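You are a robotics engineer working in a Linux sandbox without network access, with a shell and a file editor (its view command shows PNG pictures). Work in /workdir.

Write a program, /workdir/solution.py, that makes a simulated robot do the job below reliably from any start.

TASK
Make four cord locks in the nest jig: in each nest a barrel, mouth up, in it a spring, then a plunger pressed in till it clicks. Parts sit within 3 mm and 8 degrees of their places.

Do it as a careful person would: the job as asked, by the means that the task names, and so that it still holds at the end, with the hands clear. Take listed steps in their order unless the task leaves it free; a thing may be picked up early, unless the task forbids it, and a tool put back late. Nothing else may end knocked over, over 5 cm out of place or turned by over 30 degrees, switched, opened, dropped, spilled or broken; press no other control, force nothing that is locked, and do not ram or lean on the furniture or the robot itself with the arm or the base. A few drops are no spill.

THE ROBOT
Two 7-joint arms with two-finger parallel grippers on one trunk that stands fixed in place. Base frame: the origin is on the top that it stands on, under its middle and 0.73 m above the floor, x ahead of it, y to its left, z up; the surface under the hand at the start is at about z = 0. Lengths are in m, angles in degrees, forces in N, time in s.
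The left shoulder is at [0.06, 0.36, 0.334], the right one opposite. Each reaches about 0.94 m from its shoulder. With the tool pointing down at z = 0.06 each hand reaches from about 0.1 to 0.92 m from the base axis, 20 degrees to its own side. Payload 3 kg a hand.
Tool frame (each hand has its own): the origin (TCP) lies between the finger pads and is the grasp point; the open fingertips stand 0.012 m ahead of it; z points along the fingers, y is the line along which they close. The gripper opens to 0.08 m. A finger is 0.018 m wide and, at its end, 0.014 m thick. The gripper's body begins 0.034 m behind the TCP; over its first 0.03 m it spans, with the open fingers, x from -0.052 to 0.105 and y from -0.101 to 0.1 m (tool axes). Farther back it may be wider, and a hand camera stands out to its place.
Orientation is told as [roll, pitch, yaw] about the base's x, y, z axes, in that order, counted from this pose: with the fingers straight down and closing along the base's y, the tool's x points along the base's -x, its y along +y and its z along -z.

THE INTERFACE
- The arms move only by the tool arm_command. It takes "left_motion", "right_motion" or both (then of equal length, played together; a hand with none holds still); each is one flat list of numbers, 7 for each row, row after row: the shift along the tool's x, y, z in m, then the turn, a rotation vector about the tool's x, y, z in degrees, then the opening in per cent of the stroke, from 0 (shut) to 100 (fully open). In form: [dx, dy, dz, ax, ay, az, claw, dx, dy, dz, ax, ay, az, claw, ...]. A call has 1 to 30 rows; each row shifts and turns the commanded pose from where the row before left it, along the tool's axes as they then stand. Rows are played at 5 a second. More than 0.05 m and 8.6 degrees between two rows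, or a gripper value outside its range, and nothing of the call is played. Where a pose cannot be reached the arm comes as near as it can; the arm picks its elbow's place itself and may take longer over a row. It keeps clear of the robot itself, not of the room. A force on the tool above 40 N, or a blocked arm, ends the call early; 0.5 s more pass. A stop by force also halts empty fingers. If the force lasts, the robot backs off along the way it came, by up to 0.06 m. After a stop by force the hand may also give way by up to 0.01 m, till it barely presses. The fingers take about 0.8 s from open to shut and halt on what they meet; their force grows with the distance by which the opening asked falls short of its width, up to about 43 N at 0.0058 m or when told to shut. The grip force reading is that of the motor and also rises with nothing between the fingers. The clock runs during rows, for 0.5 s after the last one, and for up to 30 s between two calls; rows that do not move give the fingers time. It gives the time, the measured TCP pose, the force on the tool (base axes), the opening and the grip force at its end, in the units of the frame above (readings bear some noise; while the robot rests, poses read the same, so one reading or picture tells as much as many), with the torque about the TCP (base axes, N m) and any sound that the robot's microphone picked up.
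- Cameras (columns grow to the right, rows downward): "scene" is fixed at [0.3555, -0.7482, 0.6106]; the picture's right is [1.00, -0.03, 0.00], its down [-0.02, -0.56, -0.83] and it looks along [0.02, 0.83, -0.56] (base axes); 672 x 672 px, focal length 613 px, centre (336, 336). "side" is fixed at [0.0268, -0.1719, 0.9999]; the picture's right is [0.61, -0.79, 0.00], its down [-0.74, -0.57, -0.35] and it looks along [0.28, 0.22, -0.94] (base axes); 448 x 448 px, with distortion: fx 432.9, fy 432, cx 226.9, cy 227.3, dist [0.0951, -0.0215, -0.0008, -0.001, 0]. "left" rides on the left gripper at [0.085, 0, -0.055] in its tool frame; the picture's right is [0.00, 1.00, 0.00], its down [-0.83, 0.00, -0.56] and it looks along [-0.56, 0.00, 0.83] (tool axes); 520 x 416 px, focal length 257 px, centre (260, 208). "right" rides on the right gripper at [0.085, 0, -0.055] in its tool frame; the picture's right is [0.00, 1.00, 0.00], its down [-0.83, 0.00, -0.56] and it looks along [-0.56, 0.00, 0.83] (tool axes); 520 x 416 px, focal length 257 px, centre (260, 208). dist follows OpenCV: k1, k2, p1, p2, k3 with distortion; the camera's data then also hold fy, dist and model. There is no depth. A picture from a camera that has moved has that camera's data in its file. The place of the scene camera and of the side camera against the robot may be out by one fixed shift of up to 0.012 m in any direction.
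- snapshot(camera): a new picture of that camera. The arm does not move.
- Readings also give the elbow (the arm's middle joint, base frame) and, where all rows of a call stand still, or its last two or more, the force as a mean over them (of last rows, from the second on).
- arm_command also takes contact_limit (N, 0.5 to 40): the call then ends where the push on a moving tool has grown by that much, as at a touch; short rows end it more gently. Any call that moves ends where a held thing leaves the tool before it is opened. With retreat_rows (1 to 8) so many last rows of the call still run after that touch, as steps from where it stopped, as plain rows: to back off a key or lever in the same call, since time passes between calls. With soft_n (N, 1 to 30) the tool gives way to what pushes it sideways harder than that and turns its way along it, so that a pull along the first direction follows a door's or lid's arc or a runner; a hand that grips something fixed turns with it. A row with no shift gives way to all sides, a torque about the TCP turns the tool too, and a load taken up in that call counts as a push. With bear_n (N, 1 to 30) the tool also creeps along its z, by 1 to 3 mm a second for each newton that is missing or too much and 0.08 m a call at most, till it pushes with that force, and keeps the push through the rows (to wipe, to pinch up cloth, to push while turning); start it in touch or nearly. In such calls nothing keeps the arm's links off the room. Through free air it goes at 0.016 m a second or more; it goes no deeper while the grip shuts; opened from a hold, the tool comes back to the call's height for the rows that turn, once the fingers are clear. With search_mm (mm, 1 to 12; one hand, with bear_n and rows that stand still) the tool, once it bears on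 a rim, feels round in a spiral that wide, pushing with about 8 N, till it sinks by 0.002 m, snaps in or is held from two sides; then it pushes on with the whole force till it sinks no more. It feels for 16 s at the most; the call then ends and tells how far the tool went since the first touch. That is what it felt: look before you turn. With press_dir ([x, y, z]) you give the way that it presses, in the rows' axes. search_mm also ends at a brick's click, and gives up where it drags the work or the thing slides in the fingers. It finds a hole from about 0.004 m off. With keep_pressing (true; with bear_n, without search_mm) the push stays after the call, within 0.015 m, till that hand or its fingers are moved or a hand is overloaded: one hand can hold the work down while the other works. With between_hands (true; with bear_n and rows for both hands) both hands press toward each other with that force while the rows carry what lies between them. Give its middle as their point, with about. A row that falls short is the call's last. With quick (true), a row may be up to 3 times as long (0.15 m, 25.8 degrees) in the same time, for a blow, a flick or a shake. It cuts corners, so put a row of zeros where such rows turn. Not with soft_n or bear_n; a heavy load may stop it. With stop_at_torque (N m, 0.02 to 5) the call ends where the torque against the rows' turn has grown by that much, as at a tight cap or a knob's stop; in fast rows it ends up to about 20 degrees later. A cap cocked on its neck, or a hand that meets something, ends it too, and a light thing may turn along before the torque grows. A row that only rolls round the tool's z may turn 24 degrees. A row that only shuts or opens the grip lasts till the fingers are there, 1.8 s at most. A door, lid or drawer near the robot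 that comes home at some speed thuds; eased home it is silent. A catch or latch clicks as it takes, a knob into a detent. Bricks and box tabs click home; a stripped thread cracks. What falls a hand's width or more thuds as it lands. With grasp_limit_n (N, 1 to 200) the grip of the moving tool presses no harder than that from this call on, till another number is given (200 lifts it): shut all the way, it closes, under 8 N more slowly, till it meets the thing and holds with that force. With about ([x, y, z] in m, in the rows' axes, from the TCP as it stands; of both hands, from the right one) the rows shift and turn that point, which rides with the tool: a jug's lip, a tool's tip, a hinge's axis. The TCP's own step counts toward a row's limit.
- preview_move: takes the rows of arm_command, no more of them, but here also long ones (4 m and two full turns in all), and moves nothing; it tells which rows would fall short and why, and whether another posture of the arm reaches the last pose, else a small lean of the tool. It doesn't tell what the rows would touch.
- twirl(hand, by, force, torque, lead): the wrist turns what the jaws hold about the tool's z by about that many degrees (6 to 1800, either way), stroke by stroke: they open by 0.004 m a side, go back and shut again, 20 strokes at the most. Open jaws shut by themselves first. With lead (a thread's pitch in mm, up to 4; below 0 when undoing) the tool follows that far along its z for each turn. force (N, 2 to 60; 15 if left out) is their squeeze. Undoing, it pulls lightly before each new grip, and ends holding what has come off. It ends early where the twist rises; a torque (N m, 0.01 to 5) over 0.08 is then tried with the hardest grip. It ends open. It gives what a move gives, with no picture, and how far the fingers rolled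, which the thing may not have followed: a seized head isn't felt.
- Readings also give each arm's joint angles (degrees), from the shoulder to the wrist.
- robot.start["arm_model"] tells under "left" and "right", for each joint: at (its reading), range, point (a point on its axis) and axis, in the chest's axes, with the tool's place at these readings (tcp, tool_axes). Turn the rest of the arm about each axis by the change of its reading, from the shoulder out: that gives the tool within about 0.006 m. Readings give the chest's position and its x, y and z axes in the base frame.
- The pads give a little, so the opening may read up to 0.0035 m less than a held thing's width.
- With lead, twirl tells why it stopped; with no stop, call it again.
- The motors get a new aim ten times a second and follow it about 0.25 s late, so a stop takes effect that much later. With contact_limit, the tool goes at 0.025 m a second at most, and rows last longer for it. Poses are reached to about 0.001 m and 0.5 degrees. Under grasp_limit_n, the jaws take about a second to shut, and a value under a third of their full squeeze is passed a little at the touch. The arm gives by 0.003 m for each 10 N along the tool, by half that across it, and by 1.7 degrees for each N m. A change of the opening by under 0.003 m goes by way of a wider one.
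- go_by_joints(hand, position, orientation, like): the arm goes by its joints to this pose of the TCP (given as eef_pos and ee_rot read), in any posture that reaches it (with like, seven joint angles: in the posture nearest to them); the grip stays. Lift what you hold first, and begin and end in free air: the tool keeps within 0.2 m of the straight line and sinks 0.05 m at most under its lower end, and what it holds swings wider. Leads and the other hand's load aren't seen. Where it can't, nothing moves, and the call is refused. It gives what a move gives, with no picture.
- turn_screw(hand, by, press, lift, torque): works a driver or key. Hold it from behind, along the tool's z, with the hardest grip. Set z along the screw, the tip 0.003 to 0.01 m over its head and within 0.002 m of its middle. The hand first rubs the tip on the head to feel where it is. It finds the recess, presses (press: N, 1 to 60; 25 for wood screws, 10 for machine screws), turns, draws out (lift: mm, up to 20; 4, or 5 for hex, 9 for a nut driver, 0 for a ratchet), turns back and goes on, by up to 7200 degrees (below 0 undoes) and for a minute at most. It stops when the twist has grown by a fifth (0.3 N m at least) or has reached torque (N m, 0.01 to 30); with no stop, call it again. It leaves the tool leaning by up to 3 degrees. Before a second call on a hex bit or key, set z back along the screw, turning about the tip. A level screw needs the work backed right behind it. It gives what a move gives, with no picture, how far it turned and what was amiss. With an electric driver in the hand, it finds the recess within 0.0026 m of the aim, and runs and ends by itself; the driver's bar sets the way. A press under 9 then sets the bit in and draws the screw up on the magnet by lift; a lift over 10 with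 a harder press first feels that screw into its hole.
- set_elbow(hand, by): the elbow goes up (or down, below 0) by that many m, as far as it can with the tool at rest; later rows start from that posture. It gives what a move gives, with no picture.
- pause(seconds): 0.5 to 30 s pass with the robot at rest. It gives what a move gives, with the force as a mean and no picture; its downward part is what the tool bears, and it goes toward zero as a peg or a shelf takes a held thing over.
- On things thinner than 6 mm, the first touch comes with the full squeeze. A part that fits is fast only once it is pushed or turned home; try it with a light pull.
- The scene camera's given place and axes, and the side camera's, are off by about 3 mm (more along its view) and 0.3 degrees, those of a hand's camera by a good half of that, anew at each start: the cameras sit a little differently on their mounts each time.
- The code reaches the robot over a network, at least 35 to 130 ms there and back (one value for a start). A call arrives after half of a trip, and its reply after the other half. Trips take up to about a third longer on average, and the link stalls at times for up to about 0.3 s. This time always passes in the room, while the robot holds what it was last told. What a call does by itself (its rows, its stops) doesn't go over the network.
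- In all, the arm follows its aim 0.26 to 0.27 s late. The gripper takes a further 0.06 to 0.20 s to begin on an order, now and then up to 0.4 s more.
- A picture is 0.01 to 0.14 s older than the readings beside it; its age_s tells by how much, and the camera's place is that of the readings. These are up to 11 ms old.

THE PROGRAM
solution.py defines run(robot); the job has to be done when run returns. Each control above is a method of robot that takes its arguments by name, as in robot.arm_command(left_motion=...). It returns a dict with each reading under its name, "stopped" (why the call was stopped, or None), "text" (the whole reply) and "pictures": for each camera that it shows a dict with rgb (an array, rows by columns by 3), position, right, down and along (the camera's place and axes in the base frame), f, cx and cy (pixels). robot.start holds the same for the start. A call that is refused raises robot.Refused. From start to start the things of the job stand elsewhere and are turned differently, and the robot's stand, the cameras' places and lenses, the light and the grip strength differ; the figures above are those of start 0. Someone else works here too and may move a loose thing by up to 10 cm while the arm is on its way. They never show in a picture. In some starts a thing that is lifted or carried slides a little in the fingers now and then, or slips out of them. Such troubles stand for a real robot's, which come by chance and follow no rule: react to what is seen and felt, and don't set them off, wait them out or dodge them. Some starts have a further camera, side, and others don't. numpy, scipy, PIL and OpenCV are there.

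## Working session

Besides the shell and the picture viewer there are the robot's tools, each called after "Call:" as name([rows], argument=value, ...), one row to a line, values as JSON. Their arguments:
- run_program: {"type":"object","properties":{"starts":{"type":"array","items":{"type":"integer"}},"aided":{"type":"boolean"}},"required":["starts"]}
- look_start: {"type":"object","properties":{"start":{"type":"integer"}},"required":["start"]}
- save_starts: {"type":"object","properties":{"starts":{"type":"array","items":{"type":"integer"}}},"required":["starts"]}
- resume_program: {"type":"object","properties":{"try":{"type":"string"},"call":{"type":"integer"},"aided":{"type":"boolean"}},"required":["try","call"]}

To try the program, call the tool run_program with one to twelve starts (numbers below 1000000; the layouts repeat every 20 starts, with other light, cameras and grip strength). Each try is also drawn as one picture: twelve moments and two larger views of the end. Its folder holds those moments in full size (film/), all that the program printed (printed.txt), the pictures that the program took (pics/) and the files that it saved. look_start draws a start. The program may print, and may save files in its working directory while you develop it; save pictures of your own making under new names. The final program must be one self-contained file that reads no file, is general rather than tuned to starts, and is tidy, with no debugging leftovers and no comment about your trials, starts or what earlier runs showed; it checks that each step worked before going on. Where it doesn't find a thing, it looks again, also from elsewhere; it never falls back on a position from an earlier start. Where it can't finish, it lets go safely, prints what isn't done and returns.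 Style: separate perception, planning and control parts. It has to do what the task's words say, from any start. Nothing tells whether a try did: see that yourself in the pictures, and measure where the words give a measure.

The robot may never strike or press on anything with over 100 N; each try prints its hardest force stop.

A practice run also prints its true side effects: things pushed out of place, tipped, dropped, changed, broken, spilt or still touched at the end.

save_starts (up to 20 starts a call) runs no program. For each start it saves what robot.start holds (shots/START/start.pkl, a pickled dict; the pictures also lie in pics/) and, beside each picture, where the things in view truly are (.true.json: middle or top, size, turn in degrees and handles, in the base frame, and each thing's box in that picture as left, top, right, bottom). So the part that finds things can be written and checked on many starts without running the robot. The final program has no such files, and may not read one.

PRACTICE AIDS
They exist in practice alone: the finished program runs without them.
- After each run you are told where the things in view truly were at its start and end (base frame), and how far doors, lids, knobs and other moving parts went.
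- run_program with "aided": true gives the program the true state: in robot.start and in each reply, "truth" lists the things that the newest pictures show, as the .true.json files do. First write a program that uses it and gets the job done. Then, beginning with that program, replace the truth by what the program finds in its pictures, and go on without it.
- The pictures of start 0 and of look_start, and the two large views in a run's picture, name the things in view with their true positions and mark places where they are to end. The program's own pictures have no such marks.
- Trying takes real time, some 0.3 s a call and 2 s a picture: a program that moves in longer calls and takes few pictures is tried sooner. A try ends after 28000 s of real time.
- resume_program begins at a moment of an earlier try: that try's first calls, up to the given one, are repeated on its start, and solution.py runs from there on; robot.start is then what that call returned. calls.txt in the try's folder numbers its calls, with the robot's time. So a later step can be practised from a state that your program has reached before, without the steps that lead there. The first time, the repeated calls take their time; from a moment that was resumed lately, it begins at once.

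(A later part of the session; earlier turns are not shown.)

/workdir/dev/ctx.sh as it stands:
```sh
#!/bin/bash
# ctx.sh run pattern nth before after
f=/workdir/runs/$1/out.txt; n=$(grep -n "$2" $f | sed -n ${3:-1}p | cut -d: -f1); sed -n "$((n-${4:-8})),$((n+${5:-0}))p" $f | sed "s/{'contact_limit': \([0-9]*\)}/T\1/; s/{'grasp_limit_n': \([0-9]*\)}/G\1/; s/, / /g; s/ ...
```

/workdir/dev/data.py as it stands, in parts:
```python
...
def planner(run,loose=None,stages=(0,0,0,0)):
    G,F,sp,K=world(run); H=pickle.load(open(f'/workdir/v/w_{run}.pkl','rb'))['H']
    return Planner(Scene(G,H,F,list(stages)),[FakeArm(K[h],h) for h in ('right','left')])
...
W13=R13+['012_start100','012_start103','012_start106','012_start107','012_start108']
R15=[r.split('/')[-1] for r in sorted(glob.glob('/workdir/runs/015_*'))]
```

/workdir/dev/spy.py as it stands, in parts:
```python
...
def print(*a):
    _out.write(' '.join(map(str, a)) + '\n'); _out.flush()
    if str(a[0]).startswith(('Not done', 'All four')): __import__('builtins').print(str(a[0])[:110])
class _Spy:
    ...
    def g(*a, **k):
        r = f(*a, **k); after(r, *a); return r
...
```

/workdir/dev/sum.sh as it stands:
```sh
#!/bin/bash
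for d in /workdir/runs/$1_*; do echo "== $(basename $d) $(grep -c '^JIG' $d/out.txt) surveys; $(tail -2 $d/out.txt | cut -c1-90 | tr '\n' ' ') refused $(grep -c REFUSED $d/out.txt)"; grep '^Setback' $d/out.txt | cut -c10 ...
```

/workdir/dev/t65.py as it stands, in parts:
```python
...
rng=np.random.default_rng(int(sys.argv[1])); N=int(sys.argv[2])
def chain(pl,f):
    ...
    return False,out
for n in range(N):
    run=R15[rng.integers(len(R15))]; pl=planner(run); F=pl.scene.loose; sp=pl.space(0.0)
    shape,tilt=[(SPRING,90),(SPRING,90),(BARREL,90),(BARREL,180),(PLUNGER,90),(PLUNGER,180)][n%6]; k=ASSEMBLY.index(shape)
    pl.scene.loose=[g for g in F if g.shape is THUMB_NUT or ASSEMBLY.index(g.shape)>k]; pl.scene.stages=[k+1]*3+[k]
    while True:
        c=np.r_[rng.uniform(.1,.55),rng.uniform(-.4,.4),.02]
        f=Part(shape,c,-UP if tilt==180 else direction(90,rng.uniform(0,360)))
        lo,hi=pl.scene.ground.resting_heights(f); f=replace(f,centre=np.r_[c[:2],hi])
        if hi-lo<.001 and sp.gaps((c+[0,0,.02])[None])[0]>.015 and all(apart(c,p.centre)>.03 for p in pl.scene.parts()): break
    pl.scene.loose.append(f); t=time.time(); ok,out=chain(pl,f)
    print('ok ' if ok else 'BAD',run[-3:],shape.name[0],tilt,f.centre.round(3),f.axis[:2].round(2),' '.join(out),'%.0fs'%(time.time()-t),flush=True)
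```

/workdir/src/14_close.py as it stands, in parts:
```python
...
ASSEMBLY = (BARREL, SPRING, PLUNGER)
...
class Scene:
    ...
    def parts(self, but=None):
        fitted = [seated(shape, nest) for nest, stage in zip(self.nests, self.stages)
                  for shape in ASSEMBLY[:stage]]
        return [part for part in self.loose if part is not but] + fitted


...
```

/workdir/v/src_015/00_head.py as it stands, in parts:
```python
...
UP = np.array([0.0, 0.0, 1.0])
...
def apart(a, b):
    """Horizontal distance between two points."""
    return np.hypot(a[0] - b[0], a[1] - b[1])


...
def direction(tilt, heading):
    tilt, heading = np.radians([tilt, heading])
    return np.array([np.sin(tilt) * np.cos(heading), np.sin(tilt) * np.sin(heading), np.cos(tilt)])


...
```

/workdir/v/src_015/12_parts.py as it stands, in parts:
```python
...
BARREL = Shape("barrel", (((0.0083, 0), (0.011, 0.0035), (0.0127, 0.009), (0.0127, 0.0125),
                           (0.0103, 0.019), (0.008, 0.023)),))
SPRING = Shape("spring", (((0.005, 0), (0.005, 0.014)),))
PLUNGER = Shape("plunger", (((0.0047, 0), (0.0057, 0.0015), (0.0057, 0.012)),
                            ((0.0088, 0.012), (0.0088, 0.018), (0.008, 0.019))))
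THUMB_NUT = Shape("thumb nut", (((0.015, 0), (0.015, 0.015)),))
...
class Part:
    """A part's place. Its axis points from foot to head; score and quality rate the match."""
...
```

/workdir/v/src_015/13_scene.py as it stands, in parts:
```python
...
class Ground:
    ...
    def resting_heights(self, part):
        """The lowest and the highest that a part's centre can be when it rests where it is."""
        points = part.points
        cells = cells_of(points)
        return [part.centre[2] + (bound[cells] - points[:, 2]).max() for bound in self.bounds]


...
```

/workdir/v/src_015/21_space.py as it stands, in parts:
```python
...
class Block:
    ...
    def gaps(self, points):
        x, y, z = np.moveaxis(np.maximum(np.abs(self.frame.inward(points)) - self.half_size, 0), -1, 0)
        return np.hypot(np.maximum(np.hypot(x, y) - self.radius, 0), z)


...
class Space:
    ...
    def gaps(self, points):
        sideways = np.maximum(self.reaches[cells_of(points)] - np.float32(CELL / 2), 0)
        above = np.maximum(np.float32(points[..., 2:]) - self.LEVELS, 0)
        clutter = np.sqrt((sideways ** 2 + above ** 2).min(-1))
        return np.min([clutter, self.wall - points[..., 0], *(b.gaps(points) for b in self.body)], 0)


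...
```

View /workdir/v/a.png

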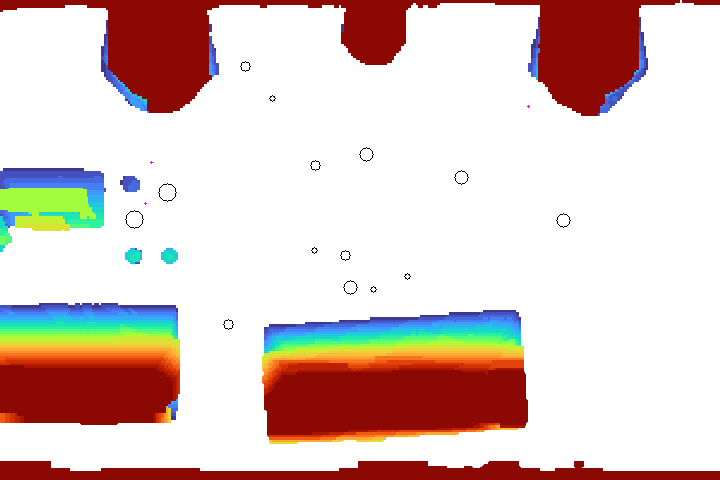

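```bash
cd /workdir/dev && python - <<'E'
s=open('t65.py').read()
i=s.index('for n in range(N):')
s=s[:i]+'''for n in range(N):
    run=(R15+W13)[rng.integers(len(R15+W13))]; pl=planner(run); F=pl.scene.loose; sp=pl.space(0.0)
    shape=[BARREL,BARREL,SPRING,PLUNGER][n%4]; k=ASSEMBLY.index(shape)
    own=[g for g in F if g.shape is shape]; g0=own[rng.integers(len(own))]
    pl.scene.loose=[g for g in F if g is not g0 and (g.shape is THUMB_NUT or ASSEMBLY.index(g.shape)>=k)]; pl.scene.stages=[k]*4
    for _ in range(100):
        c=g0.centre*[1,1,0]+direction(90,rng.uniform(0,360))*rng.uniform(.06,.1)+[0,0,.02]
        f=Part(shape,c,UP)
        lo,hi=pl.scene.ground.resting_heights(f); f=replace(f,centre=np.r_[c[:2],hi])
        if hi-lo<.001 and hi<shape.height/2+.001 and sp.gaps((c-[0,0,.015])[None])[0]>.018 and all(apart(c,p.centre)>.03 for p in pl.scene.parts()): break
    else: continue
    pl.scene.loose.append(f); t=time.time(); ok,out=chain(pl,f)
    print('ok ' if ok else 'BAD',run,shape.name[0],f.centre.round(3),'gap %.3f'%sp.gaps((c+[0,0,.02])[None])[0],' '.join(out),'%.0fs'%(time.time()-t),flush=True)
'''
open('t67.py','w').write(s)
E
(timeout 400 python t67.py 1 200 > ../v/o1.txt 2>&1 &); timeout 400 python t67.py 0 200 > ../v/o0.txt 2>&1; sleep 3; cat ../v/o0.txt ../v/o1.txt | grep -ac ^ok;  cat ../v/o0.txt ../v/o1.txt | grep -av ^ok
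```

```text
94
BAD 015_start133 s [ 0.003 -0.194  0.007] gap 0.041  26s
BAD 013_start114 p [ 0.245 -0.417  0.01 ] gap 0.035  103s
```

```bash
cd /workdir && cat src/*.py dev/spy.py > solution.py && python -c "import solution" && cp -r src v/src_016
```

```text
(no output)
```

Call:
run_program(starts=[115,116,119,125,127,131,134,138,122,143,150,137], aided=true)

```text
start 115: the program ran to its end; ended at 549 s after 354 calls; force stops 0; side effects: none; picture: runs/016_start115/film.png
truly, at the start (base frame, m): big ball barrel middle [0.419, 0.253, 0.012], turned 26.0 degrees; big ball barrel middle [0.16, -0.162, 0.012], turned 137.0 degrees; big ball barrel middle [0.164, 0.257, 0.012], turned -42.0 degrees; big ball barrel middle [0.373, 0.005, 0.012], turned 40.0 degrees; big plunger middle [0.383, -0.067, 0.01], turned -28.0 degrees; big plunger middle [0.197, -0.239, 0.01], turned 133.0 degrees; big plunger middle [0.288, -0.281, 0.01], turned -107.0 degrees; big plunger middle [0.137, -0.026, 0.01], turned 155.0 degrees; set of cord locks leaflet middle [0.557, -0.031, 0.133], turned -86.0 degrees; spacer sleeve middle [0.375, -0.34, 0.038], turned 90.0 degrees; spacer sleeve middle [0.375, -0.4, 0.038], turned 90.0 degrees; palm press leaflet middle [0.554, -0.54, 0.133], turned -90.0 degrees; red barrel tray middle [0.315, 0.195, 0.006], turned -90.0 degrees; spring and plunger holder middle [0.33, -0.195, 0.006], turned -90.0 degrees; black thumb nut middle [0.315, -0.395, 0.008], turned 90.0 degrees; black thumb nut middle [0.27, -0.34, 0.008], turned 90.0 degrees
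truly, at the end (base frame, m): big ball barrel middle [0.305, -0.023, 0.02], turned -48.0 degrees; big ball barrel middle [0.305, 0.022, 0.02], turned 153.0 degrees; big ball barrel middle [0.304, 0.067, 0.02], turned 60.0 degrees; big ball barrel middle [0.305, -0.067, 0.02], turned 39.0 degrees; big plunger middle [0.305, -0.067, 0.033], turned 17.0 degrees; big plunger middle [0.304, 0.067, 0.033], turned -2.0 degrees; big plunger middle [0.305, -0.023, 0.033], turned -137.0 degrees; big plunger middle [0.305, 0.022, 0.033], turned -160.0 degrees; palm press leaflet middle [0.554, -0.54, 0.133], turned -90.0 degrees; spacer sleeve middle [0.375, -0.4, 0.038], turned 90.0 degrees; spacer sleeve middle [0.375, -0.34, 0.038], turned 90.0 degrees; steel ram middle [0.38, -0.755, 0.057], turned 90.0 degrees; black thumb nut middle [0.315, -0.395, 0.008], turned 90.0 degrees; green press bridge middle [0.315, -0.68, 0.012], turned 0.0 degrees; brass nest die middle [0.255, -0.405, 0.01], turned 90.0 degrees; ram holder middle [0.38, -0.755, 0.019], turned -90.0 degrees
truly, parts that move: short steel spring coils slides from 0 (shut) to 7 (open) mm: 0 at the start, 0 to 0.5 on the way, 0.3 at the end
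All four cord locks are made.

start 116: the program ran to its end; ended at 779 s after 472 calls; force stops 0; side effects: none; picture: runs/016_start116/film.png
truly, at the start (base frame, m): big ball barrel middle [0.383, -0.074, 0.012], turned -133.0 degrees; short steel spring middle [0.191, -0.02, 0.003], turned -18.0 degrees; big ball barrel middle [0.182, -0.207, 0.012], turned -172.0 degrees; short steel spring middle [0.483, -0.336, 0.003], turned -176.0 degrees; big ball barrel middle [0.347, 0.084, 0.016], turned 149.0 degrees; short steel spring middle [0.47, -0.398, 0.003], turned -52.0 degrees; big ball barrel middle [0.249, -0.179, 0.012], turned -48.0 degrees; short steel spring middle [0.382, -0.031, 0.003], turned -82.0 degrees; big plunger middle [0.391, -0.201, 0.01], turned -11.0 degrees; big plunger middle [0.262, -0.058, 0.01], turned -107.0 degrees; big plunger middle [0.395, -0.12, 0.01], turned -69.0 degrees; big plunger middle [0.201, -0.067, 0.01], turned 97.0 degrees; spacer sleeve middle [0.375, -0.5, 0.038], turned 90.0 degrees; spacer sleeve middle [0.375, -0.44, 0.038], turned 90.0 degrees; palm press leaflet middle [0.554, -0.64, 0.133], turned -90.0 degrees; set of cord locks leaflet middle [0.544, -0.1, 0.133], turned -90.0 degrees
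truly, at the end (base frame, m): big ball barrel middle [0.306, -0.167, 0.02], turned 121.0 degrees; big ball barrel middle [0.305, -0.033, 0.02], turned -141.0 degrees; big ball barrel middle [0.306, -0.078, 0.02], turned 40.0 degrees; short steel spring middle [0.305, -0.123, 0.014], turned -78.0 degrees; big ball barrel middle [0.305, -0.123, 0.02], turned -4.0 degrees; big plunger middle [0.306, -0.078, 0.033], turned 49.0 degrees; big plunger middle [0.306, -0.167, 0.033], turned 118.0 degrees; big plunger middle [0.305, -0.123, 0.033], turned -10.0 degrees; big plunger middle [0.305, -0.033, 0.033], turned 127.0 degrees; spacer sleeve middle [0.375, -0.5, 0.038], turned 90.0 degrees; palm press leaflet middle [0.554, -0.64, 0.133], turned -90.0 degrees; spacer sleeve middle [0.375, -0.44, 0.038], turned 90.0 degrees; yellow inlet funnel middle [0.335, 0.66, 0.031], turned 90.0 degrees; black thumb nut middle [0.315, -0.495, 0.008], turned 90.0 degrees; funnel and spout holder middle [0.335, 0.59, 0.009], turned -90.0 degrees; brass nest die middle [0.255, -0.505, 0.01], turned 90.0 degrees
truly, parts that move: short steel spring coils slides from 0 (shut) to 7 (open) mm: 0 at the start, 0 to 1.2 on the way, 0.3 at the end
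All four cord locks are made.

start 119: the program ran to its end; ended at 493 s after 349 calls; force stops 1, the hardest at 40 N; side effects: none; picture: runs/016_start119/film.png
truly, at the start (base frame, m): big ball barrel middle [0.205, -0.027, 0.012], turned -136.0 degrees; short steel spring middle [0.414, -0.052, 0.003], turned -8.0 degrees; big ball barrel middle [0.164, -0.108, 0.012], turned 49.0 degrees; big ball barrel middle [0.155, 0.004, 0.012], turned 5.0 degrees; big ball barrel middle [0.164, 0.105, 0.012], turned -162.0 degrees; big plunger middle [0.084, -0.215, 0.01], turned -73.0 degrees; big plunger middle [0.245, -0.079, 0.01], turned 46.0 degrees; big plunger middle [0.37, -0.085, 0.01], turned 137.0 degrees; big plunger middle [0.321, -0.314, 0.01], turned 35.0 degrees; spacer sleeve middle [0.375, -0.34, 0.038], turned 90.0 degrees; spacer sleeve middle [0.375, -0.4, 0.038], turned 90.0 degrees; set of cord locks leaflet middle [0.579, -0.039, 0.133], turned -78.0 degrees; short steel spring coils middle [0.339, -0.276, 0.01], slid to 0.0 (shut 0.0, open 0.007); palm press leaflet middle [0.554, -0.54, 0.133], turned -90.0 degrees; black thumb nut middle [0.315, -0.395, 0.008], turned 90.0 degrees; spring and plunger holder middle [0.33, -0.195, 0.006], turned -90.0 degrees
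truly, at the end (base frame, m): big ball barrel middle [0.306, -0.067, 0.02], turned -138.0 degrees; big ball barrel middle [0.305, 0.022, 0.02], turned 34.0 degrees; short steel spring middle [0.305, 0.021, 0.014], turned -83.0 degrees; big ball barrel middle [0.305, 0.067, 0.02], turned 79.0 degrees; short steel spring middle [0.306, 0.067, 0.014], turned 1.0 degrees; big ball barrel middle [0.305, -0.023, 0.02], turned -105.0 degrees; big plunger middle [0.305, 0.067, 0.033], turned 47.0 degrees; big plunger middle [0.305, -0.023, 0.033], turned 91.0 degrees; big plunger middle [0.306, -0.067, 0.033], turned 92.0 degrees; big plunger middle [0.305, 0.022, 0.033], turned 4.0 degrees; palm press leaflet middle [0.554, -0.54, 0.133], turned -90.0 degrees; spacer sleeve middle [0.375, -0.4, 0.038], turned 90.0 degrees; spacer sleeve middle [0.375, -0.34, 0.038], turned 90.0 degrees; steel ram middle [0.38, -0.755, 0.057], turned 90.0 degrees; black thumb nut middle [0.315, -0.395, 0.008], turned 90.0 degrees; funnel and spout holder middle [0.335, 0.69, 0.009], turned -90.0 degrees
truly, parts that move: short steel spring coils slides from 0 (shut) to 7 (open) mm: 0 at the start, 0 to 0.5 on the way, 0.3 at the end
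All four cord locks are made.

start 125: the program ran to its end; ended at 758 s after 513 calls; force stops 0; side effects: none; picture: runs/016_start125/film.png
truly, at the start (base frame, m): big ball barrel middle [0.152, -0.024, 0.012], turned 50.0 degrees; short steel spring middle [0.193, -0.213, 0.003], turned -34.0 degrees; big ball barrel middle [0.195, 0.097, 0.012], turned 114.0 degrees; short steel spring middle [0.169, 0.032, 0.003], turned 59.0 degrees; big ball barrel middle [0.34, 0.342, 0.012], turned 49.0 degrees; short steel spring middle [0.397, 0.065, 0.003], turned -176.0 degrees; big ball barrel middle [0.365, 0.025, 0.012], turned -179.0 degrees; short steel spring middle [0.374, -0.079, 0.003], turned -49.0 degrees; big plunger middle [0.376, 0.116, 0.01], turned -1.0 degrees; big plunger middle [0.206, 0.036, 0.01], turned 118.0 degrees; big plunger middle [0.349, 0.068, 0.01], turned 45.0 degrees; big plunger middle [0.229, 0.103, 0.01], turned 97.0 degrees; spacer sleeve middle [0.375, -0.29, 0.038], turned 90.0 degrees; set of cord locks leaflet middle [0.593, 0.063, 0.133], turned -80.0 degrees; spacer sleeve middle [0.375, -0.35, 0.038], turned 90.0 degrees; short steel spring coils middle [0.374, -0.079, 0.01], slid to 0.0 (shut 0.0, open 0.007)
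truly, at the end (base frame, m): big ball barrel middle [0.305, 0.117, 0.02], turned -10.0 degrees; big ball barrel middle [0.305, -0.018, 0.02], turned 101.0 degrees; big ball barrel middle [0.305, 0.072, 0.02], turned -57.0 degrees; big ball barrel middle [0.305, 0.028, 0.02], turned -163.0 degrees; big plunger middle [0.305, -0.018, 0.033], turned -61.0 degrees; big plunger middle [0.305, 0.028, 0.033], turned 164.0 degrees; big plunger middle [0.305, 0.117, 0.033], turned 0.0 degrees; big plunger middle [0.305, 0.072, 0.033], turned 92.0 degrees; palm press leaflet middle [0.554, -0.49, 0.133], turned -90.0 degrees; steel ram middle [0.38, -0.705, 0.057], turned 90.0 degrees; spacer sleeve middle [0.375, -0.35, 0.038], turned 90.0 degrees; green press bridge middle [0.315, -0.63, 0.012], turned 0.0 degrees; ram holder middle [0.38, -0.705, 0.019], turned -90.0 degrees; spacer sleeve middle [0.375, -0.29, 0.038], turned 90.0 degrees; black thumb nut middle [0.315, -0.345, 0.008], turned 90.0 degrees; brass nest die middle [0.255, -0.355, 0.01], turned 90.0 degrees
truly, parts that move: short steel spring coils slides from 0 (shut) to 7 (open) mm: 0 at the start, 0 to 0.5 on the way, 0.3 at the end
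All four cord locks are made.

start 127: the program ran to its end; ended at 921 s after 585 calls; force stops 0; side effects: none; picture: runs/016_start127/film.png
truly, at the start (base frame, m): big ball barrel middle [0.23, 0.035, 0.012], turned -110.0 degrees; short steel spring middle [0.198, -0.133, 0.003], turned 161.0 degrees; big ball barrel middle [0.409, -0.01, 0.012], turned 86.0 degrees; big ball barrel middle [0.384, 0.284, 0.012], turned 24.0 degrees; big ball barrel middle [0.213, -0.034, 0.012], turned 130.0 degrees; big plunger middle [0.374, -0.083, 0.01], turned 27.0 degrees; big plunger middle [0.404, 0.038, 0.01], turned -78.0 degrees; big plunger middle [0.131, -0.255, 0.01], turned -143.0 degrees; big plunger middle [0.483, -0.233, 0.01], turned 74.0 degrees; set of cord locks leaflet middle [0.585, 0.025, 0.133], turned -101.0 degrees; spacer sleeve middle [0.375, -0.34, 0.038], turned 90.0 degrees; spacer sleeve middle [0.375, -0.4, 0.038], turned 90.0 degrees; palm press leaflet middle [0.554, -0.54, 0.133], turned -90.0 degrees; spring and plunger holder middle [0.33, -0.195, 0.006], turned -90.0 degrees; black thumb nut middle [0.315, -0.395, 0.008], turned 90.0 degrees; black thumb nut middle [0.27, -0.34, 0.008], turned 90.0 degrees
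truly, at the end (base frame, m): big ball barrel middle [0.304, -0.068, 0.02], turned -124.0 degrees; big ball barrel middle [0.305, 0.023, 0.02], turned 175.0 degrees; big ball barrel middle [0.305, 0.068, 0.02], turned -125.0 degrees; big ball barrel middle [0.304, -0.022, 0.02], turned 70.0 degrees; big plunger middle [0.304, -0.068, 0.033], turned -49.0 degrees; big plunger middle [0.305, 0.023, 0.033], turned -60.0 degrees; big plunger middle [0.305, 0.068, 0.033], turned -157.0 degrees; big plunger middle [0.304, -0.022, 0.033], turned 104.0 degrees; palm press leaflet middle [0.554, -0.54, 0.133], turned -90.0 degrees; spacer sleeve middle [0.375, -0.4, 0.038], turned 90.0 degrees; spacer sleeve middle [0.375, -0.34, 0.038], turned 90.0 degrees; steel ram middle [0.38, -0.755, 0.057], turned 90.0 degrees; black thumb nut middle [0.315, -0.395, 0.008], turned 90.0 degrees; funnel and spout holder middle [0.335, 0.69, 0.009], turned -90.0 degrees; green press bridge middle [0.315, -0.68, 0.012], turned 0.0 degrees; brass nest die middle [0.255, -0.405, 0.01], turned 90.0 degrees
truly, parts that move: short steel spring coils slides from 0 (shut) to 7 (open) mm: 0 at the start, 0 to 0.5 on the way, 0.3 at the end
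All four cord locks are made.

start 131: the program ran to its end; ended at 786 s after 500 calls; force stops 0; side effects: none; picture: runs/016_start131/film.png
truly, at the start (base frame, m): big ball barrel middle [0.24, -0.06, 0.012], turned 9.0 degrees; short steel spring middle [0.354, -0.278, 0.003], turned -28.0 degrees; big ball barrel middle [0.149, -0.063, 0.012], turned 143.0 degrees; short steel spring middle [0.291, 0.136, 0.01], turned 134.0 degrees; big ball barrel middle [0.214, 0.006, 0.012], turned 11.0 degrees; short steel spring middle [0.229, -0.155, 0.003], turned -36.0 degrees; big ball barrel middle [0.235, 0.217, 0.016], turned -115.0 degrees; short steel spring middle [0.363, -0.083, 0.003], turned -154.0 degrees; big plunger middle [0.197, -0.207, 0.01], turned 177.0 degrees; big plunger middle [0.399, 0.086, 0.01], turned -20.0 degrees; big plunger middle [0.396, -0.016, 0.01], turned -54.0 degrees; big plunger middle [0.156, -0.24, 0.01], turned -148.0 degrees; set of cord locks leaflet middle [0.562, 0.011, 0.133], turned -96.0 degrees; short steel spring coils middle [0.363, -0.083, 0.01], slid to 0.0 (shut 0.0, open 0.007); spring and plunger holder middle [0.33, -0.195, 0.006], turned -90.0 degrees; spacer sleeve middle [0.375, -0.34, 0.038], turned 90.0 degrees
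truly, at the end (base frame, m): big ball barrel middle [0.305, -0.067, 0.02], turned 6.0 degrees; big ball barrel middle [0.304, -0.023, 0.02], turned -158.0 degrees; short steel spring middle [0.305, 0.068, 0.02], turned 136.0 degrees; big ball barrel middle [0.304, 0.023, 0.02], turned 86.0 degrees; big ball barrel middle [0.305, 0.068, 0.02], turned -37.0 degrees; big plunger middle [0.304, -0.023, 0.033], turned 147.0 degrees; big plunger middle [0.304, 0.023, 0.033], turned -66.0 degrees; big plunger middle [0.305, -0.067, 0.033], turned -84.0 degrees; big plunger middle [0.305, 0.068, 0.033], turned 92.0 degrees; palm press leaflet middle [0.554, -0.54, 0.133], turned -90.0 degrees; spacer sleeve middle [0.375, -0.4, 0.038], turned 90.0 degrees; spacer sleeve middle [0.375, -0.34, 0.038], turned 90.0 degrees; steel ram middle [0.38, -0.755, 0.057], turned 90.0 degrees; black thumb nut middle [0.315, -0.395, 0.008], turned 90.0 degrees; funnel and spout holder middle [0.335, 0.69, 0.009], turned -90.0 degrees; green press bridge middle [0.315, -0.68, 0.012], turned 0.0 degrees
truly, parts that move: short steel spring coils slides from 0 (shut) to 7 (open) mm: 0 at the start, 0 to 0.5 on the way, 0.3 at the end
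All four cord locks are made.

start 134: the program ran to its end; ended at 821 s after 533 calls; force stops 0; side effects: none; picture: runs/016_start134/film.png
truly, at the start (base frame, m): big ball barrel middle [0.37, 0.024, 0.012], turned 57.0 degrees; short steel spring middle [0.146, -0.242, 0.003], turned 157.0 degrees; big ball barrel middle [0.279, 0.134, 0.016], turned -56.0 degrees; short steel spring middle [0.087, 0.05, 0.003], turned 69.0 degrees; big ball barrel middle [0.193, -0.122, 0.012], turned 18.0 degrees; short steel spring middle [0.185, 0.01, 0.003], turned 58.0 degrees; big ball barrel middle [0.342, -0.073, 0.012], turned 140.0 degrees; short steel spring middle [0.322, 0.066, 0.003], turned -26.0 degrees; big plunger middle [0.274, -0.343, 0.01], turned -64.0 degrees; big plunger middle [0.365, -0.152, 0.01], turned -64.0 degrees; big plunger middle [0.06, -0.072, 0.01], turned -10.0 degrees; big plunger middle [0.416, -0.231, 0.01], turned -166.0 degrees; set of cord locks leaflet middle [0.517, -0.1, 0.133], turned -86.0 degrees; spacer sleeve middle [0.325, -0.39, 0.038], turned 90.0 degrees; spacer sleeve middle [0.325, -0.45, 0.038], turned 90.0 degrees; spring and plunger holder middle [0.28, -0.245, 0.006], turned -90.0 degrees
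truly, at the end (base frame, m): big ball barrel middle [0.255, -0.027, 0.02], turned -5.0 degrees; big ball barrel middle [0.255, 0.018, 0.02], turned -41.0 degrees; big ball barrel middle [0.256, -0.073, 0.02], turned 77.0 degrees; big ball barrel middle [0.256, -0.117, 0.02], turned 168.0 degrees; short steel spring middle [0.255, -0.028, 0.014], turned -51.0 degrees; big plunger middle [0.255, -0.027, 0.033], turned -79.0 degrees; big plunger middle [0.256, -0.073, 0.033], turned -123.0 degrees; big plunger middle [0.255, 0.018, 0.033], turned 95.0 degrees; big plunger middle [0.256, -0.117, 0.033], turned -120.0 degrees; palm press leaflet middle [0.504, -0.59, 0.133], turned -90.0 degrees; spacer sleeve middle [0.325, -0.45, 0.038], turned 90.0 degrees; spacer sleeve middle [0.325, -0.39, 0.038], turned 90.0 degrees; black thumb nut middle [0.265, -0.445, 0.008], turned 90.0 degrees; brass nest die middle [0.205, -0.455, 0.01], turned 90.0 degrees; steel ram middle [0.33, -0.805, 0.057], turned 90.0 degrees; black thumb nut middle [0.22, -0.39, 0.008], turned 90.0 degrees
truly, parts that move: short steel spring coils slides from 0 (shut) to 7 (open) mm: 0 at the start, 0 to 0.5 on the way, 0.3 at the end
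All four cord locks are made.

start 138: the program ran to its end; ended at 620 s after 408 calls; force stops 0; side effects: none; picture: runs/016_start138/film.png
truly, at the start (base frame, m): big ball barrel middle [0.153, -0.018, 0.012], turned -4.0 degrees; big ball barrel middle [0.085, -0.006, 0.012], turned 57.0 degrees; short steel spring middle [0.206, -0.296, 0.003], turned -127.0 degrees; big ball barrel middle [0.399, -0.011, 0.012], turned 124.0 degrees; big ball barrel middle [0.206, -0.062, 0.012], turned -142.0 degrees; short steel spring middle [0.433, -0.375, 0.003], turned -14.0 degrees; big plunger middle [0.223, -0.089, 0.009], turned 167.0 degrees; big plunger middle [0.417, -0.175, 0.01], turned 74.0 degrees; big plunger middle [0.384, -0.069, 0.01], turned -151.0 degrees; big plunger middle [0.204, -0.347, 0.01], turned 141.0 degrees; set of cord locks leaflet middle [0.581, -0.101, 0.133], turned -97.0 degrees; palm press leaflet middle [0.554, -0.59, 0.133], turned -90.0 degrees; spacer sleeve middle [0.375, -0.45, 0.038], turned 90.0 degrees; spacer sleeve middle [0.375, -0.39, 0.038], turned 90.0 degrees; short steel spring coils middle [0.433, -0.375, 0.01], slid to 0.0 (shut 0.0, open 0.007); black thumb nut middle [0.315, -0.445, 0.008], turned 90.0 degrees
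truly, at the end (base frame, m): big ball barrel middle [0.305, -0.027, 0.02], turned 41.0 degrees; big ball barrel middle [0.305, 0.018, 0.02], turned -62.0 degrees; short steel spring middle [0.305, 0.018, 0.014], turned -129.0 degrees; big ball barrel middle [0.306, -0.117, 0.02], turned 108.0 degrees; big ball barrel middle [0.305, -0.072, 0.02], turned -141.0 degrees; short steel spring middle [0.304, -0.072, 0.014], turned -130.0 degrees; big plunger middle [0.305, -0.027, 0.033], turned 150.0 degrees; big plunger middle [0.305, -0.072, 0.033], turned 119.0 degrees; big plunger middle [0.306, -0.117, 0.033], turned 179.0 degrees; big plunger middle [0.305, 0.018, 0.033], turned 171.0 degrees; palm press leaflet middle [0.554, -0.59, 0.133], turned -90.0 degrees; spacer sleeve middle [0.375, -0.45, 0.038], turned 90.0 degrees; spacer sleeve middle [0.375, -0.39, 0.038], turned 90.0 degrees; black thumb nut middle [0.315, -0.445, 0.008], turned 90.0 degrees; funnel and spout holder middle [0.335, 0.64, 0.009], turned -90.0 degrees; yellow inlet funnel middle [0.335, 0.71, 0.031], turned 90.0 degrees
truly, parts that move: short steel spring coils slides from 0 (shut) to 7 (open) mm: 0 at the start, 0 to 0.5 on the way, 0.3 at the end
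All four cord locks are made.

start 122: the program ran to its end; ended at 777 s after 482 calls; force stops 0; side effects: none; picture: runs/016_start122/film.png
truly, at the start (base frame, m): big ball barrel middle [0.405, -0.028, 0.012], turned -136.0 degrees; short steel spring middle [0.357, 0.154, 0.003], turned -143.0 degrees; big ball barrel middle [0.176, 0.15, 0.012], turned 128.0 degrees; short steel spring middle [0.22, -0.236, 0.003], turned 152.0 degrees; big ball barrel middle [0.235, 0.052, 0.012], turned -145.0 degrees; short steel spring middle [0.188, 0.041, 0.003], turned 91.0 degrees; big ball barrel middle [0.412, 0.101, 0.012], turned -135.0 degrees; short steel spring middle [0.254, -0.068, 0.003], turned -120.0 degrees; big plunger middle [0.407, 0.042, 0.01], turned 105.0 degrees; big plunger middle [0.555, -0.163, 0.01], turned 9.0 degrees; big plunger middle [0.168, -0.126, 0.01], turned -172.0 degrees; big plunger middle [0.424, -0.241, 0.01], turned 48.0 degrees; set of cord locks leaflet middle [0.547, 0.102, 0.133], turned -89.0 degrees; palm press leaflet middle [0.554, -0.49, 0.133], turned -90.0 degrees; spacer sleeve middle [0.375, -0.29, 0.038], turned 90.0 degrees; spacer sleeve middle [0.375, -0.35, 0.038], turned 90.0 degrees
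truly, at the end (base frame, m): big ball barrel middle [0.305, -0.018, 0.02], turned -138.0 degrees; big ball barrel middle [0.304, 0.028, 0.02], turned 99.0 degrees; big ball barrel middle [0.305, 0.118, 0.02], turned -81.0 degrees; big ball barrel middle [0.305, 0.073, 0.02], turned -75.0 degrees; big plunger middle [0.305, -0.018, 0.033], turned 60.0 degrees; big plunger middle [0.305, 0.118, 0.033], turned 56.0 degrees; big plunger middle [0.304, 0.028, 0.033], turned -128.0 degrees; big plunger middle [0.305, 0.073, 0.033], turned 108.0 degrees; palm press leaflet middle [0.554, -0.49, 0.133], turned -90.0 degrees; steel ram middle [0.38, -0.705, 0.057], turned 90.0 degrees; spacer sleeve middle [0.375, -0.35, 0.038], turned 90.0 degrees; green press bridge middle [0.315, -0.63, 0.012], turned 0.0 degrees; ram holder middle [0.38, -0.705, 0.019], turned -90.0 degrees; spacer sleeve middle [0.375, -0.29, 0.038], turned 90.0 degrees; black thumb nut middle [0.315, -0.345, 0.008], turned 90.0 degrees; funnel and spout holder middle [0.335, 0.74, 0.009], turned -90.0 degrees
truly, parts that move: short steel spring coils slides from 0 (shut) to 7 (open) mm: 0 at the start, 0 to 0.5 on the way, 0.3 at the end
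All four cord locks are made.

start 143: the program ran to its end; ended at 626 s after 406 calls; force stops 0; side effects: none; picture: runs/016_start143/film.png
truly, at the start (base frame, m): big ball barrel middle [0.186, -0.104, 0.012], turned -74.0 degrees; short steel spring middle [0.297, 0.033, 0.003], turned 138.0 degrees; big ball barrel middle [0.102, 0.129, 0.012], turned -176.0 degrees; short steel spring middle [0.2, -0.051, 0.003], turned -124.0 degrees; big ball barrel middle [0.283, 0.324, 0.012], turned -21.0 degrees; short steel spring middle [0.19, 0.053, 0.003], turned 102.0 degrees; big ball barrel middle [0.32, 0.275, 0.012], turned -85.0 degrees; short steel spring middle [0.211, -0.302, 0.003], turned 115.0 degrees; big plunger middle [0.346, 0.055, 0.01], turned -36.0 degrees; big plunger middle [0.386, 0.002, 0.01], turned 42.0 degrees; big plunger middle [0.346, -0.057, 0.01], turned -127.0 degrees; big plunger middle [0.326, 0.103, 0.01], turned -7.0 degrees; set of cord locks leaflet middle [0.529, -0.043, 0.133], turned -90.0 degrees; spacer sleeve middle [0.325, -0.34, 0.038], turned 90.0 degrees; spring and plunger holder middle [0.28, -0.195, 0.006], turned -90.0 degrees; short steel spring coils middle [0.297, 0.033, 0.01], slid to 0.0 (shut 0.0, open 0.007)
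truly, at the end (base frame, m): big ball barrel middle [0.256, -0.023, 0.02], turned -59.0 degrees; big ball barrel middle [0.255, 0.067, 0.02], turned 142.0 degrees; big ball barrel middle [0.255, -0.067, 0.02], turned -20.0 degrees; big ball barrel middle [0.256, 0.022, 0.02], turned -174.0 degrees; short steel spring middle [0.255, 0.021, 0.014], turned 103.0 degrees; big plunger middle [0.255, -0.067, 0.033], turned -37.0 degrees; big plunger middle [0.255, 0.067, 0.033], turned 87.0 degrees; big plunger middle [0.256, -0.023, 0.033], turned -81.0 degrees; big plunger middle [0.256, 0.022, 0.033], turned 8.0 degrees; palm press leaflet middle [0.504, -0.54, 0.133], turned -90.0 degrees; spacer sleeve middle [0.325, -0.4, 0.038], turned 90.0 degrees; spacer sleeve middle [0.325, -0.34, 0.038], turned 90.0 degrees; steel ram middle [0.33, -0.755, 0.057], turned 90.0 degrees; black thumb nut middle [0.265, -0.395, 0.008], turned 90.0 degrees; funnel and spout holder middle [0.285, 0.69, 0.009], turned -90.0 degrees; green press bridge middle [0.265, -0.68, 0.012], turned 0.0 degrees
truly, parts that move: short steel spring coils slides from 0 (shut) to 7 (open) mm: 0 at the start, 0 to 0.5 on the way, 0.3 at the end
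All four cord locks are made.

start 150: the program ran to its end; ended at 544 s after 382 calls; force stops 0; side effects: none; picture: runs/016_start150/film.png
truly, at the start (base frame, m): big ball barrel middle [0.174, -0.122, 0.012], turned -146.0 degrees; big ball barrel middle [0.387, 0.062, 0.012], turned 40.0 degrees; short steel spring middle [0.433, -0.165, 0.003], turned 148.0 degrees; big ball barrel middle [0.353, 0.319, 0.012], turned 67.0 degrees; big ball barrel middle [0.38, 0.271, 0.012], turned -163.0 degrees; short steel spring middle [0.278, -0.268, 0.003], turned 20.0 degrees; big plunger middle [0.233, 0.004, 0.01], turned -64.0 degrees; big plunger middle [0.389, -0.29, 0.01], turned -45.0 degrees; big plunger middle [0.235, -0.063, 0.01], turned -170.0 degrees; big plunger middle [0.355, -0.115, 0.01], turned 168.0 degrees; set of cord locks leaflet middle [0.568, 0.111, 0.133], turned -75.0 degrees; palm press leaflet middle [0.554, -0.54, 0.133], turned -90.0 degrees; spacer sleeve middle [0.375, -0.34, 0.038], turned 90.0 degrees; spacer sleeve middle [0.375, -0.4, 0.038], turned 90.0 degrees; short steel spring coils middle [0.433, -0.165, 0.01], slid to 0.0 (shut 0.0, open 0.007); short steel spring coils middle [0.397, 0.109, 0.01], slid to 0.0 (shut 0.0, open 0.007)
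truly, at the end (base frame, m): big ball barrel middle [0.306, 0.023, 0.02], turned -119.0 degrees; big ball barrel middle [0.306, -0.068, 0.02], turned 9.0 degrees; big ball barrel middle [0.305, -0.023, 0.02], turned 34.0 degrees; big ball barrel middle [0.305, 0.067, 0.02], turned 123.0 degrees; big plunger middle [0.306, -0.068, 0.033], turned -34.0 degrees; big plunger middle [0.305, 0.067, 0.033], turned 105.0 degrees; big plunger middle [0.305, -0.023, 0.033], turned -141.0 degrees; big plunger middle [0.306, 0.023, 0.033], turned -29.0 degrees; palm press leaflet middle [0.554, -0.54, 0.133], turned -90.0 degrees; spacer sleeve middle [0.375, -0.4, 0.038], turned 90.0 degrees; spacer sleeve middle [0.375, -0.34, 0.038], turned 90.0 degrees; steel ram middle [0.38, -0.755, 0.057], turned 90.0 degrees; black thumb nut middle [0.315, -0.395, 0.008], turned 90.0 degrees; funnel and spout holder middle [0.335, 0.69, 0.009], turned -90.0 degrees; green press bridge middle [0.315, -0.68, 0.012], turned 0.0 degrees; brass nest die middle [0.255, -0.405, 0.01], turned 90.0 degrees
truly, parts that move: short steel spring coils slides from 0 (shut) to 7 (open) mm: 0 at the start, 0 to 0.5 on the way, 0.3 at the end
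All four cord locks are made.

start 137: the program ran to its end; ended at 1917 s after 1120 calls; force stops 0; side effects: none; picture: runs/016_start137/film.png
truly, at the start (base frame, m): big ball barrel middle [0.353, 0.224, 0.012], turned 160.0 degrees; short steel spring middle [0.15, -0.177, 0.003], turned -136.0 degrees; big ball barrel middle [0.074, -0.068, 0.012], turned 19.0 degrees; short steel spring middle [0.335, -0.426, 0.003], turned -27.0 degrees; big ball barrel middle [0.141, -0.101, 0.012], turned 46.0 degrees; big ball barrel middle [0.205, -0.114, 0.012], turned 38.0 degrees; short steel spring middle [0.407, -0.147, 0.003], turned 172.0 degrees; big plunger middle [0.24, 0.013, 0.01], turned -47.0 degrees; big plunger middle [0.492, -0.323, 0.01], turned -125.0 degrees; big plunger middle [0.309, -0.031, 0.019], turned -60.0 degrees; big plunger middle [0.383, -0.393, 0.01], turned 108.0 degrees; spacer sleeve middle [0.375, -0.5, 0.038], turned 90.0 degrees; set of cord locks leaflet middle [0.557, -0.067, 0.133], turned -97.0 degrees; spacer sleeve middle [0.375, -0.44, 0.038], turned 90.0 degrees; palm press leaflet middle [0.554, -0.64, 0.133], turned -90.0 degrees; black thumb nut middle [0.315, -0.495, 0.008], turned 90.0 degrees
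truly, at the end (base frame, m): big ball barrel middle [0.304, -0.032, 0.02], turned 39.0 degrees; big ball barrel middle [0.305, -0.123, 0.02], turned 78.0 degrees; big ball barrel middle [0.305, -0.077, 0.02], turned 101.0 degrees; short steel spring middle [0.352, -0.212, 0.003], turned 4.0 degrees; big ball barrel middle [0.305, -0.168, 0.02], turned 32.0 degrees; big plunger middle [0.24, 0.013, 0.01], turned -47.0 degrees; big plunger middle [0.492, -0.323, 0.01], turned -125.0 degrees; big plunger middle [0.458, 0.293, 0.01], turned 106.0 degrees; big plunger middle [0.383, -0.393, 0.01], turned 108.0 degrees; spacer sleeve middle [0.375, -0.5, 0.038], turned 90.0 degrees; palm press leaflet middle [0.554, -0.64, 0.133], turned -90.0 degrees; spacer sleeve middle [0.375, -0.44, 0.038], turned 90.0 degrees; yellow inlet funnel middle [0.335, 0.66, 0.031], turned 90.0 degrees; black thumb nut middle [0.315, -0.495, 0.008], turned 90.0 degrees; funnel and spout holder middle [0.335, 0.59, 0.009], turned -90.0 degrees; brass nest die middle [0.255, -0.505, 0.01], turned 90.0 degrees
truly, parts that move: short steel spring coils slides from 0 (shut) to 7 (open) mm: 0 at the start, 0 to 0 on the way, 0 at the end
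Not done: nest 1 has no plunger; nest 2 has no plunger; nest 3 has no spring; nest 4 has no barrel.
```

```bash
cd /workdir && dev/sum.sh 016 110 20; grep -n "stopped" runs/016_start119/out.txt | grep -v "as much as" | cut -c1-400; grep -h "heard" runs/016_start119/out.txt | cut -c1-200
```

```text
207:   . 130 t182 r 1 x [0. 0. 0.]  -> [305.2, 23.7, 31.2] [-0.2, 15.0, 90.0] F [0.6, 0.0, 0.0] w 33.2 ['stops so far: 1, the hardest at 40 N', 'stopped in row 1 (right hand): the force on the tool passed its limit at 40 N (the readings are from after the stop); the commanded pose is now the me']
   . 269 t368 l 1 x [ 0.   0.  11.9] {'contact_limit': 3} -> [306.3, -68.4, 46.4] [0.2, 0.0, -45.1] F [-1.4, -0.7, -0.4] w 16.0 ['heard: snap', 'stops so far: 1, the hardest at 40 N', "stopped in row 
   . 291 t395 l 3 x [0. 0. 6.] {'contact_limit': 8} -> [306.1, -22.6, 46.2] [-0.1, 0.2, -134.9] F [-0.4, 1.2, 2.2] w 16.2 ['heard: snap', 'stops so far: 1, the hardest at 40 N', "stopped in row 3 (lef
   . 318 t444 r 3 x [-2.8  0.   5.3] {'contact_limit': 8} -> [304.8, 20.8, 47.8] [0.0, 28.0, 59.9] F [0.1, 1.0, 1.8] w 16.4 ['heard: snap', 'stops so far: 1, the hardest at 40 N', "stopped in row 3 (r
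   . 338 t480 r 3 x [-4.9  0.   3.5] {'contact_limit': 8} -> [300.8, 68.0, 47.0] [-0.2, 54.3, 165.0] F [1.3, 1.4, 1.3] w 16.4 ['heard: snap', 'stops so far: 1, the hardest at 40 N', "stopped in row 3 bash: dev/sum.sh: Permission denied
```

```bash
cd /workdir && chmod +x dev/*.sh; dev/sum.sh 016 110 20; dev/ctx.sh 016_start119 "passed its limit" 1 22 8 200
```

```text
== 016_start115 1 surveys; All four cord locks are made. real 572 cpu 79  refused 0
== 016_start116 2 surveys; All four cord locks are made. real 750 cpu 118  refused 0
  1 the spring did not go in.
  1 the plunger has slid in the fingers.
== 016_start119 1 surveys; All four cord locks are made. real 533 cpu 75  refused 0
== 016_start122 3 surveys; All four cord locks are made. real 742 cpu 124  refused 0
  1 the fingers did not close on the barrel.
== 016_start125 3 surveys; All four cord locks are made. real 734 cpu 121  refused 0
  1 the fingers did not close on the barrel.
== 016_start127 3 surveys; All four cord locks are made. real 809 cpu 132  refused 0
  1 the nest does not look as it was left.
  1 the plunger slipped out of the fingers.
  1 the plunger has slid in the fingers.
== 016_start131 3 surveys; All four cord locks are made. real 742 cpu 128  refused 0
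  1 the fingers did not close on the barrel.
  1 the spring has slid in the fingers.
== 016_start134 2 surveys; All four cord locks are made. real 778 cpu 139  refused 0
  1 the barrel did not go in.
  1 the spring has slid in the fingers.
  1 the plunger has slid in the fingers.
== 016_start137 16 surveys; Not done: nest 1 has no plunger; nest 2 has no plunger; nest 3 has no spring; nest 4 has n real 1433 cpu 298  refused 1
  1 the fingers did not close on the barrel.
  1 the barrel slipped out of the fingers.
  8 a barrel is missing.
== 016_start138 1 surveys; All four cord locks are made. real 645 cpu 99  refused 0
== 016_start143 2 surveys; All four cord locks are made. real 649 cpu 99  refused 0
  1 the fingers did not close on the barrel.
== 016_start150 1 surveys; All four cord locks are made. real 577 cpu 81  refused 0
  1 the plunger has slid in the fingers.
 . 114 t165 r J [-3 0 3 0 1 0 -1] -> [164.0 -107.3 92.5] [-0.1 14.9 105.0] F [0.0 -0.5 0.3] w 33.5 
 . 115 shot 40 right
relocate 1 [0.6 0.5 0. ] 2.11
relocate 3 [0.2 0.1 0. ] 2.06
 . 116 t169 r 8 x [-18.6 -0.2 69.3] T5 -> [164.2 -106.3 19.6] [-0.1 15.0 105.0] F [-0.6 0.3 0.8] w 33.5 
 . 117 t171 r 1 x [0. 0. 0.] G20 -> [164.1 -106.3 19.6] [-0.1 15.0 105.0] F [0.1 0.1 0.2] w 25.8 
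HELD barrel [0.00032 0.0 0.00848] [0.2588 -0.0017 -0.9659]
 . 118 t172 r 6 x [ 18.6 0.2 -69.3] -> [164.1 -108.1 92.8] [-0.1 15.0 105.0] F [-0.1 0.7 1.2] w 25.8 
 . 119 t174 r J [-3 0 3 0 -1 0 0] -> [306.1 23.7 92.5] [0.2 14.8 90.0] F [-0.7 1.1 0.3] w 25.8 
 . 120 shot 41 right
 count 0 [0.306 0.022] load
 . 121 t176 r 5 x [-13.1 0. 47.6] -> [305.4 24.4 43.4] [0.2 14.9 90.1] F [-0.4 0.8 -1.2] w 25.8 
 . 122 t176 r 1 x [0. 0. 1.4] -> [304.7 23.4 42.1] [0.2 14.8 90.1] F [0.5 1.0 0.4] w 25.8 
 . 123 t177 r 1 x [-0.4 -0.5 0.3] -> [306.2 23.8 42.1] [0.2 14.8 90.0] F [-0.1 0.3 -0.2] w 25.8 
 . 124 t178 r 1 x [-0.1 0.6 0.3] -> [306.1 23.8 42.1] [0.2 14.8 90.1] F [-0.2 0.7 0.1] w 25.8 
 . 125 t179 r 1 x [-0.1 0.6 0.3] -> [304.5 23.9 40.9] [0.2 14.9 90.1] F [-0.1 -0.2 1.1] w 25.8 
 . 126 t180 r 1 x [ 0.2 -0.6 -0.5] -> [304.4 24.2 42.1] [0.2 14.8 90.0] F [0.3 0.1 -0.1] w 25.8 
 . 127 t180 r 1 x [ 0.1 -0.7 0.4] -> [305.7 23.6 42.0] [0.2 14.8 90.0] F [-0.7 -0.7 0.5] w 25.8 
 . 128 shot 42 right
sag barrel -0.3
 . 129 t181 r 1 x [-2.5 0. 9.3] T3 -> [305.3 23.6 31.6] [0.1 14.8 90.0] F [0.2 -0.3 -0.5] w 25.8 
RELEASE
 . 130 t182 r 1 x [0. 0. 0.] -> [305.2 23.7 31.2] [-0.2 15.0 90.0] F [0.6 0.0 0.0] w 33.2 ['stops so far: 1 the hardest at 40 N' 'stopped in row 1 (right hand): the force on the tool passed its limit 
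 . 131 t184 r 6 x [ 15.9 0.7 -59.1] -> [304.0 22.8 92.7] [-0.2 15.0 90.0] F [0.3 -1.2 0.3] w 33.6 ['stops so far: 1 the hardest at 40 N']
 . 132 shot 43 right
 count 1 [0.306 0.022] 
LOCKS [1 1 1 0]
 . 133 t187 r J [-4 0 4 0 -1 0 1] -> [177.1 11.9 92.3] [0.1 20.1 19.9] F [0.2 0.0 0.2] w 33.6 ['stops so far: 1 the hardest at 40 N']
 . 134 shot 44 right
 . 135 t189 r J [-9 0 9 0 -1 0 1] -> [173.2 -11.7 92.9] [-0.2 20.1 -40.4] F [0.4 0.3 0.1] w 33.6 ['stops so far: 1 the hardest at 40 N']
 . 136 shot 45 right
```

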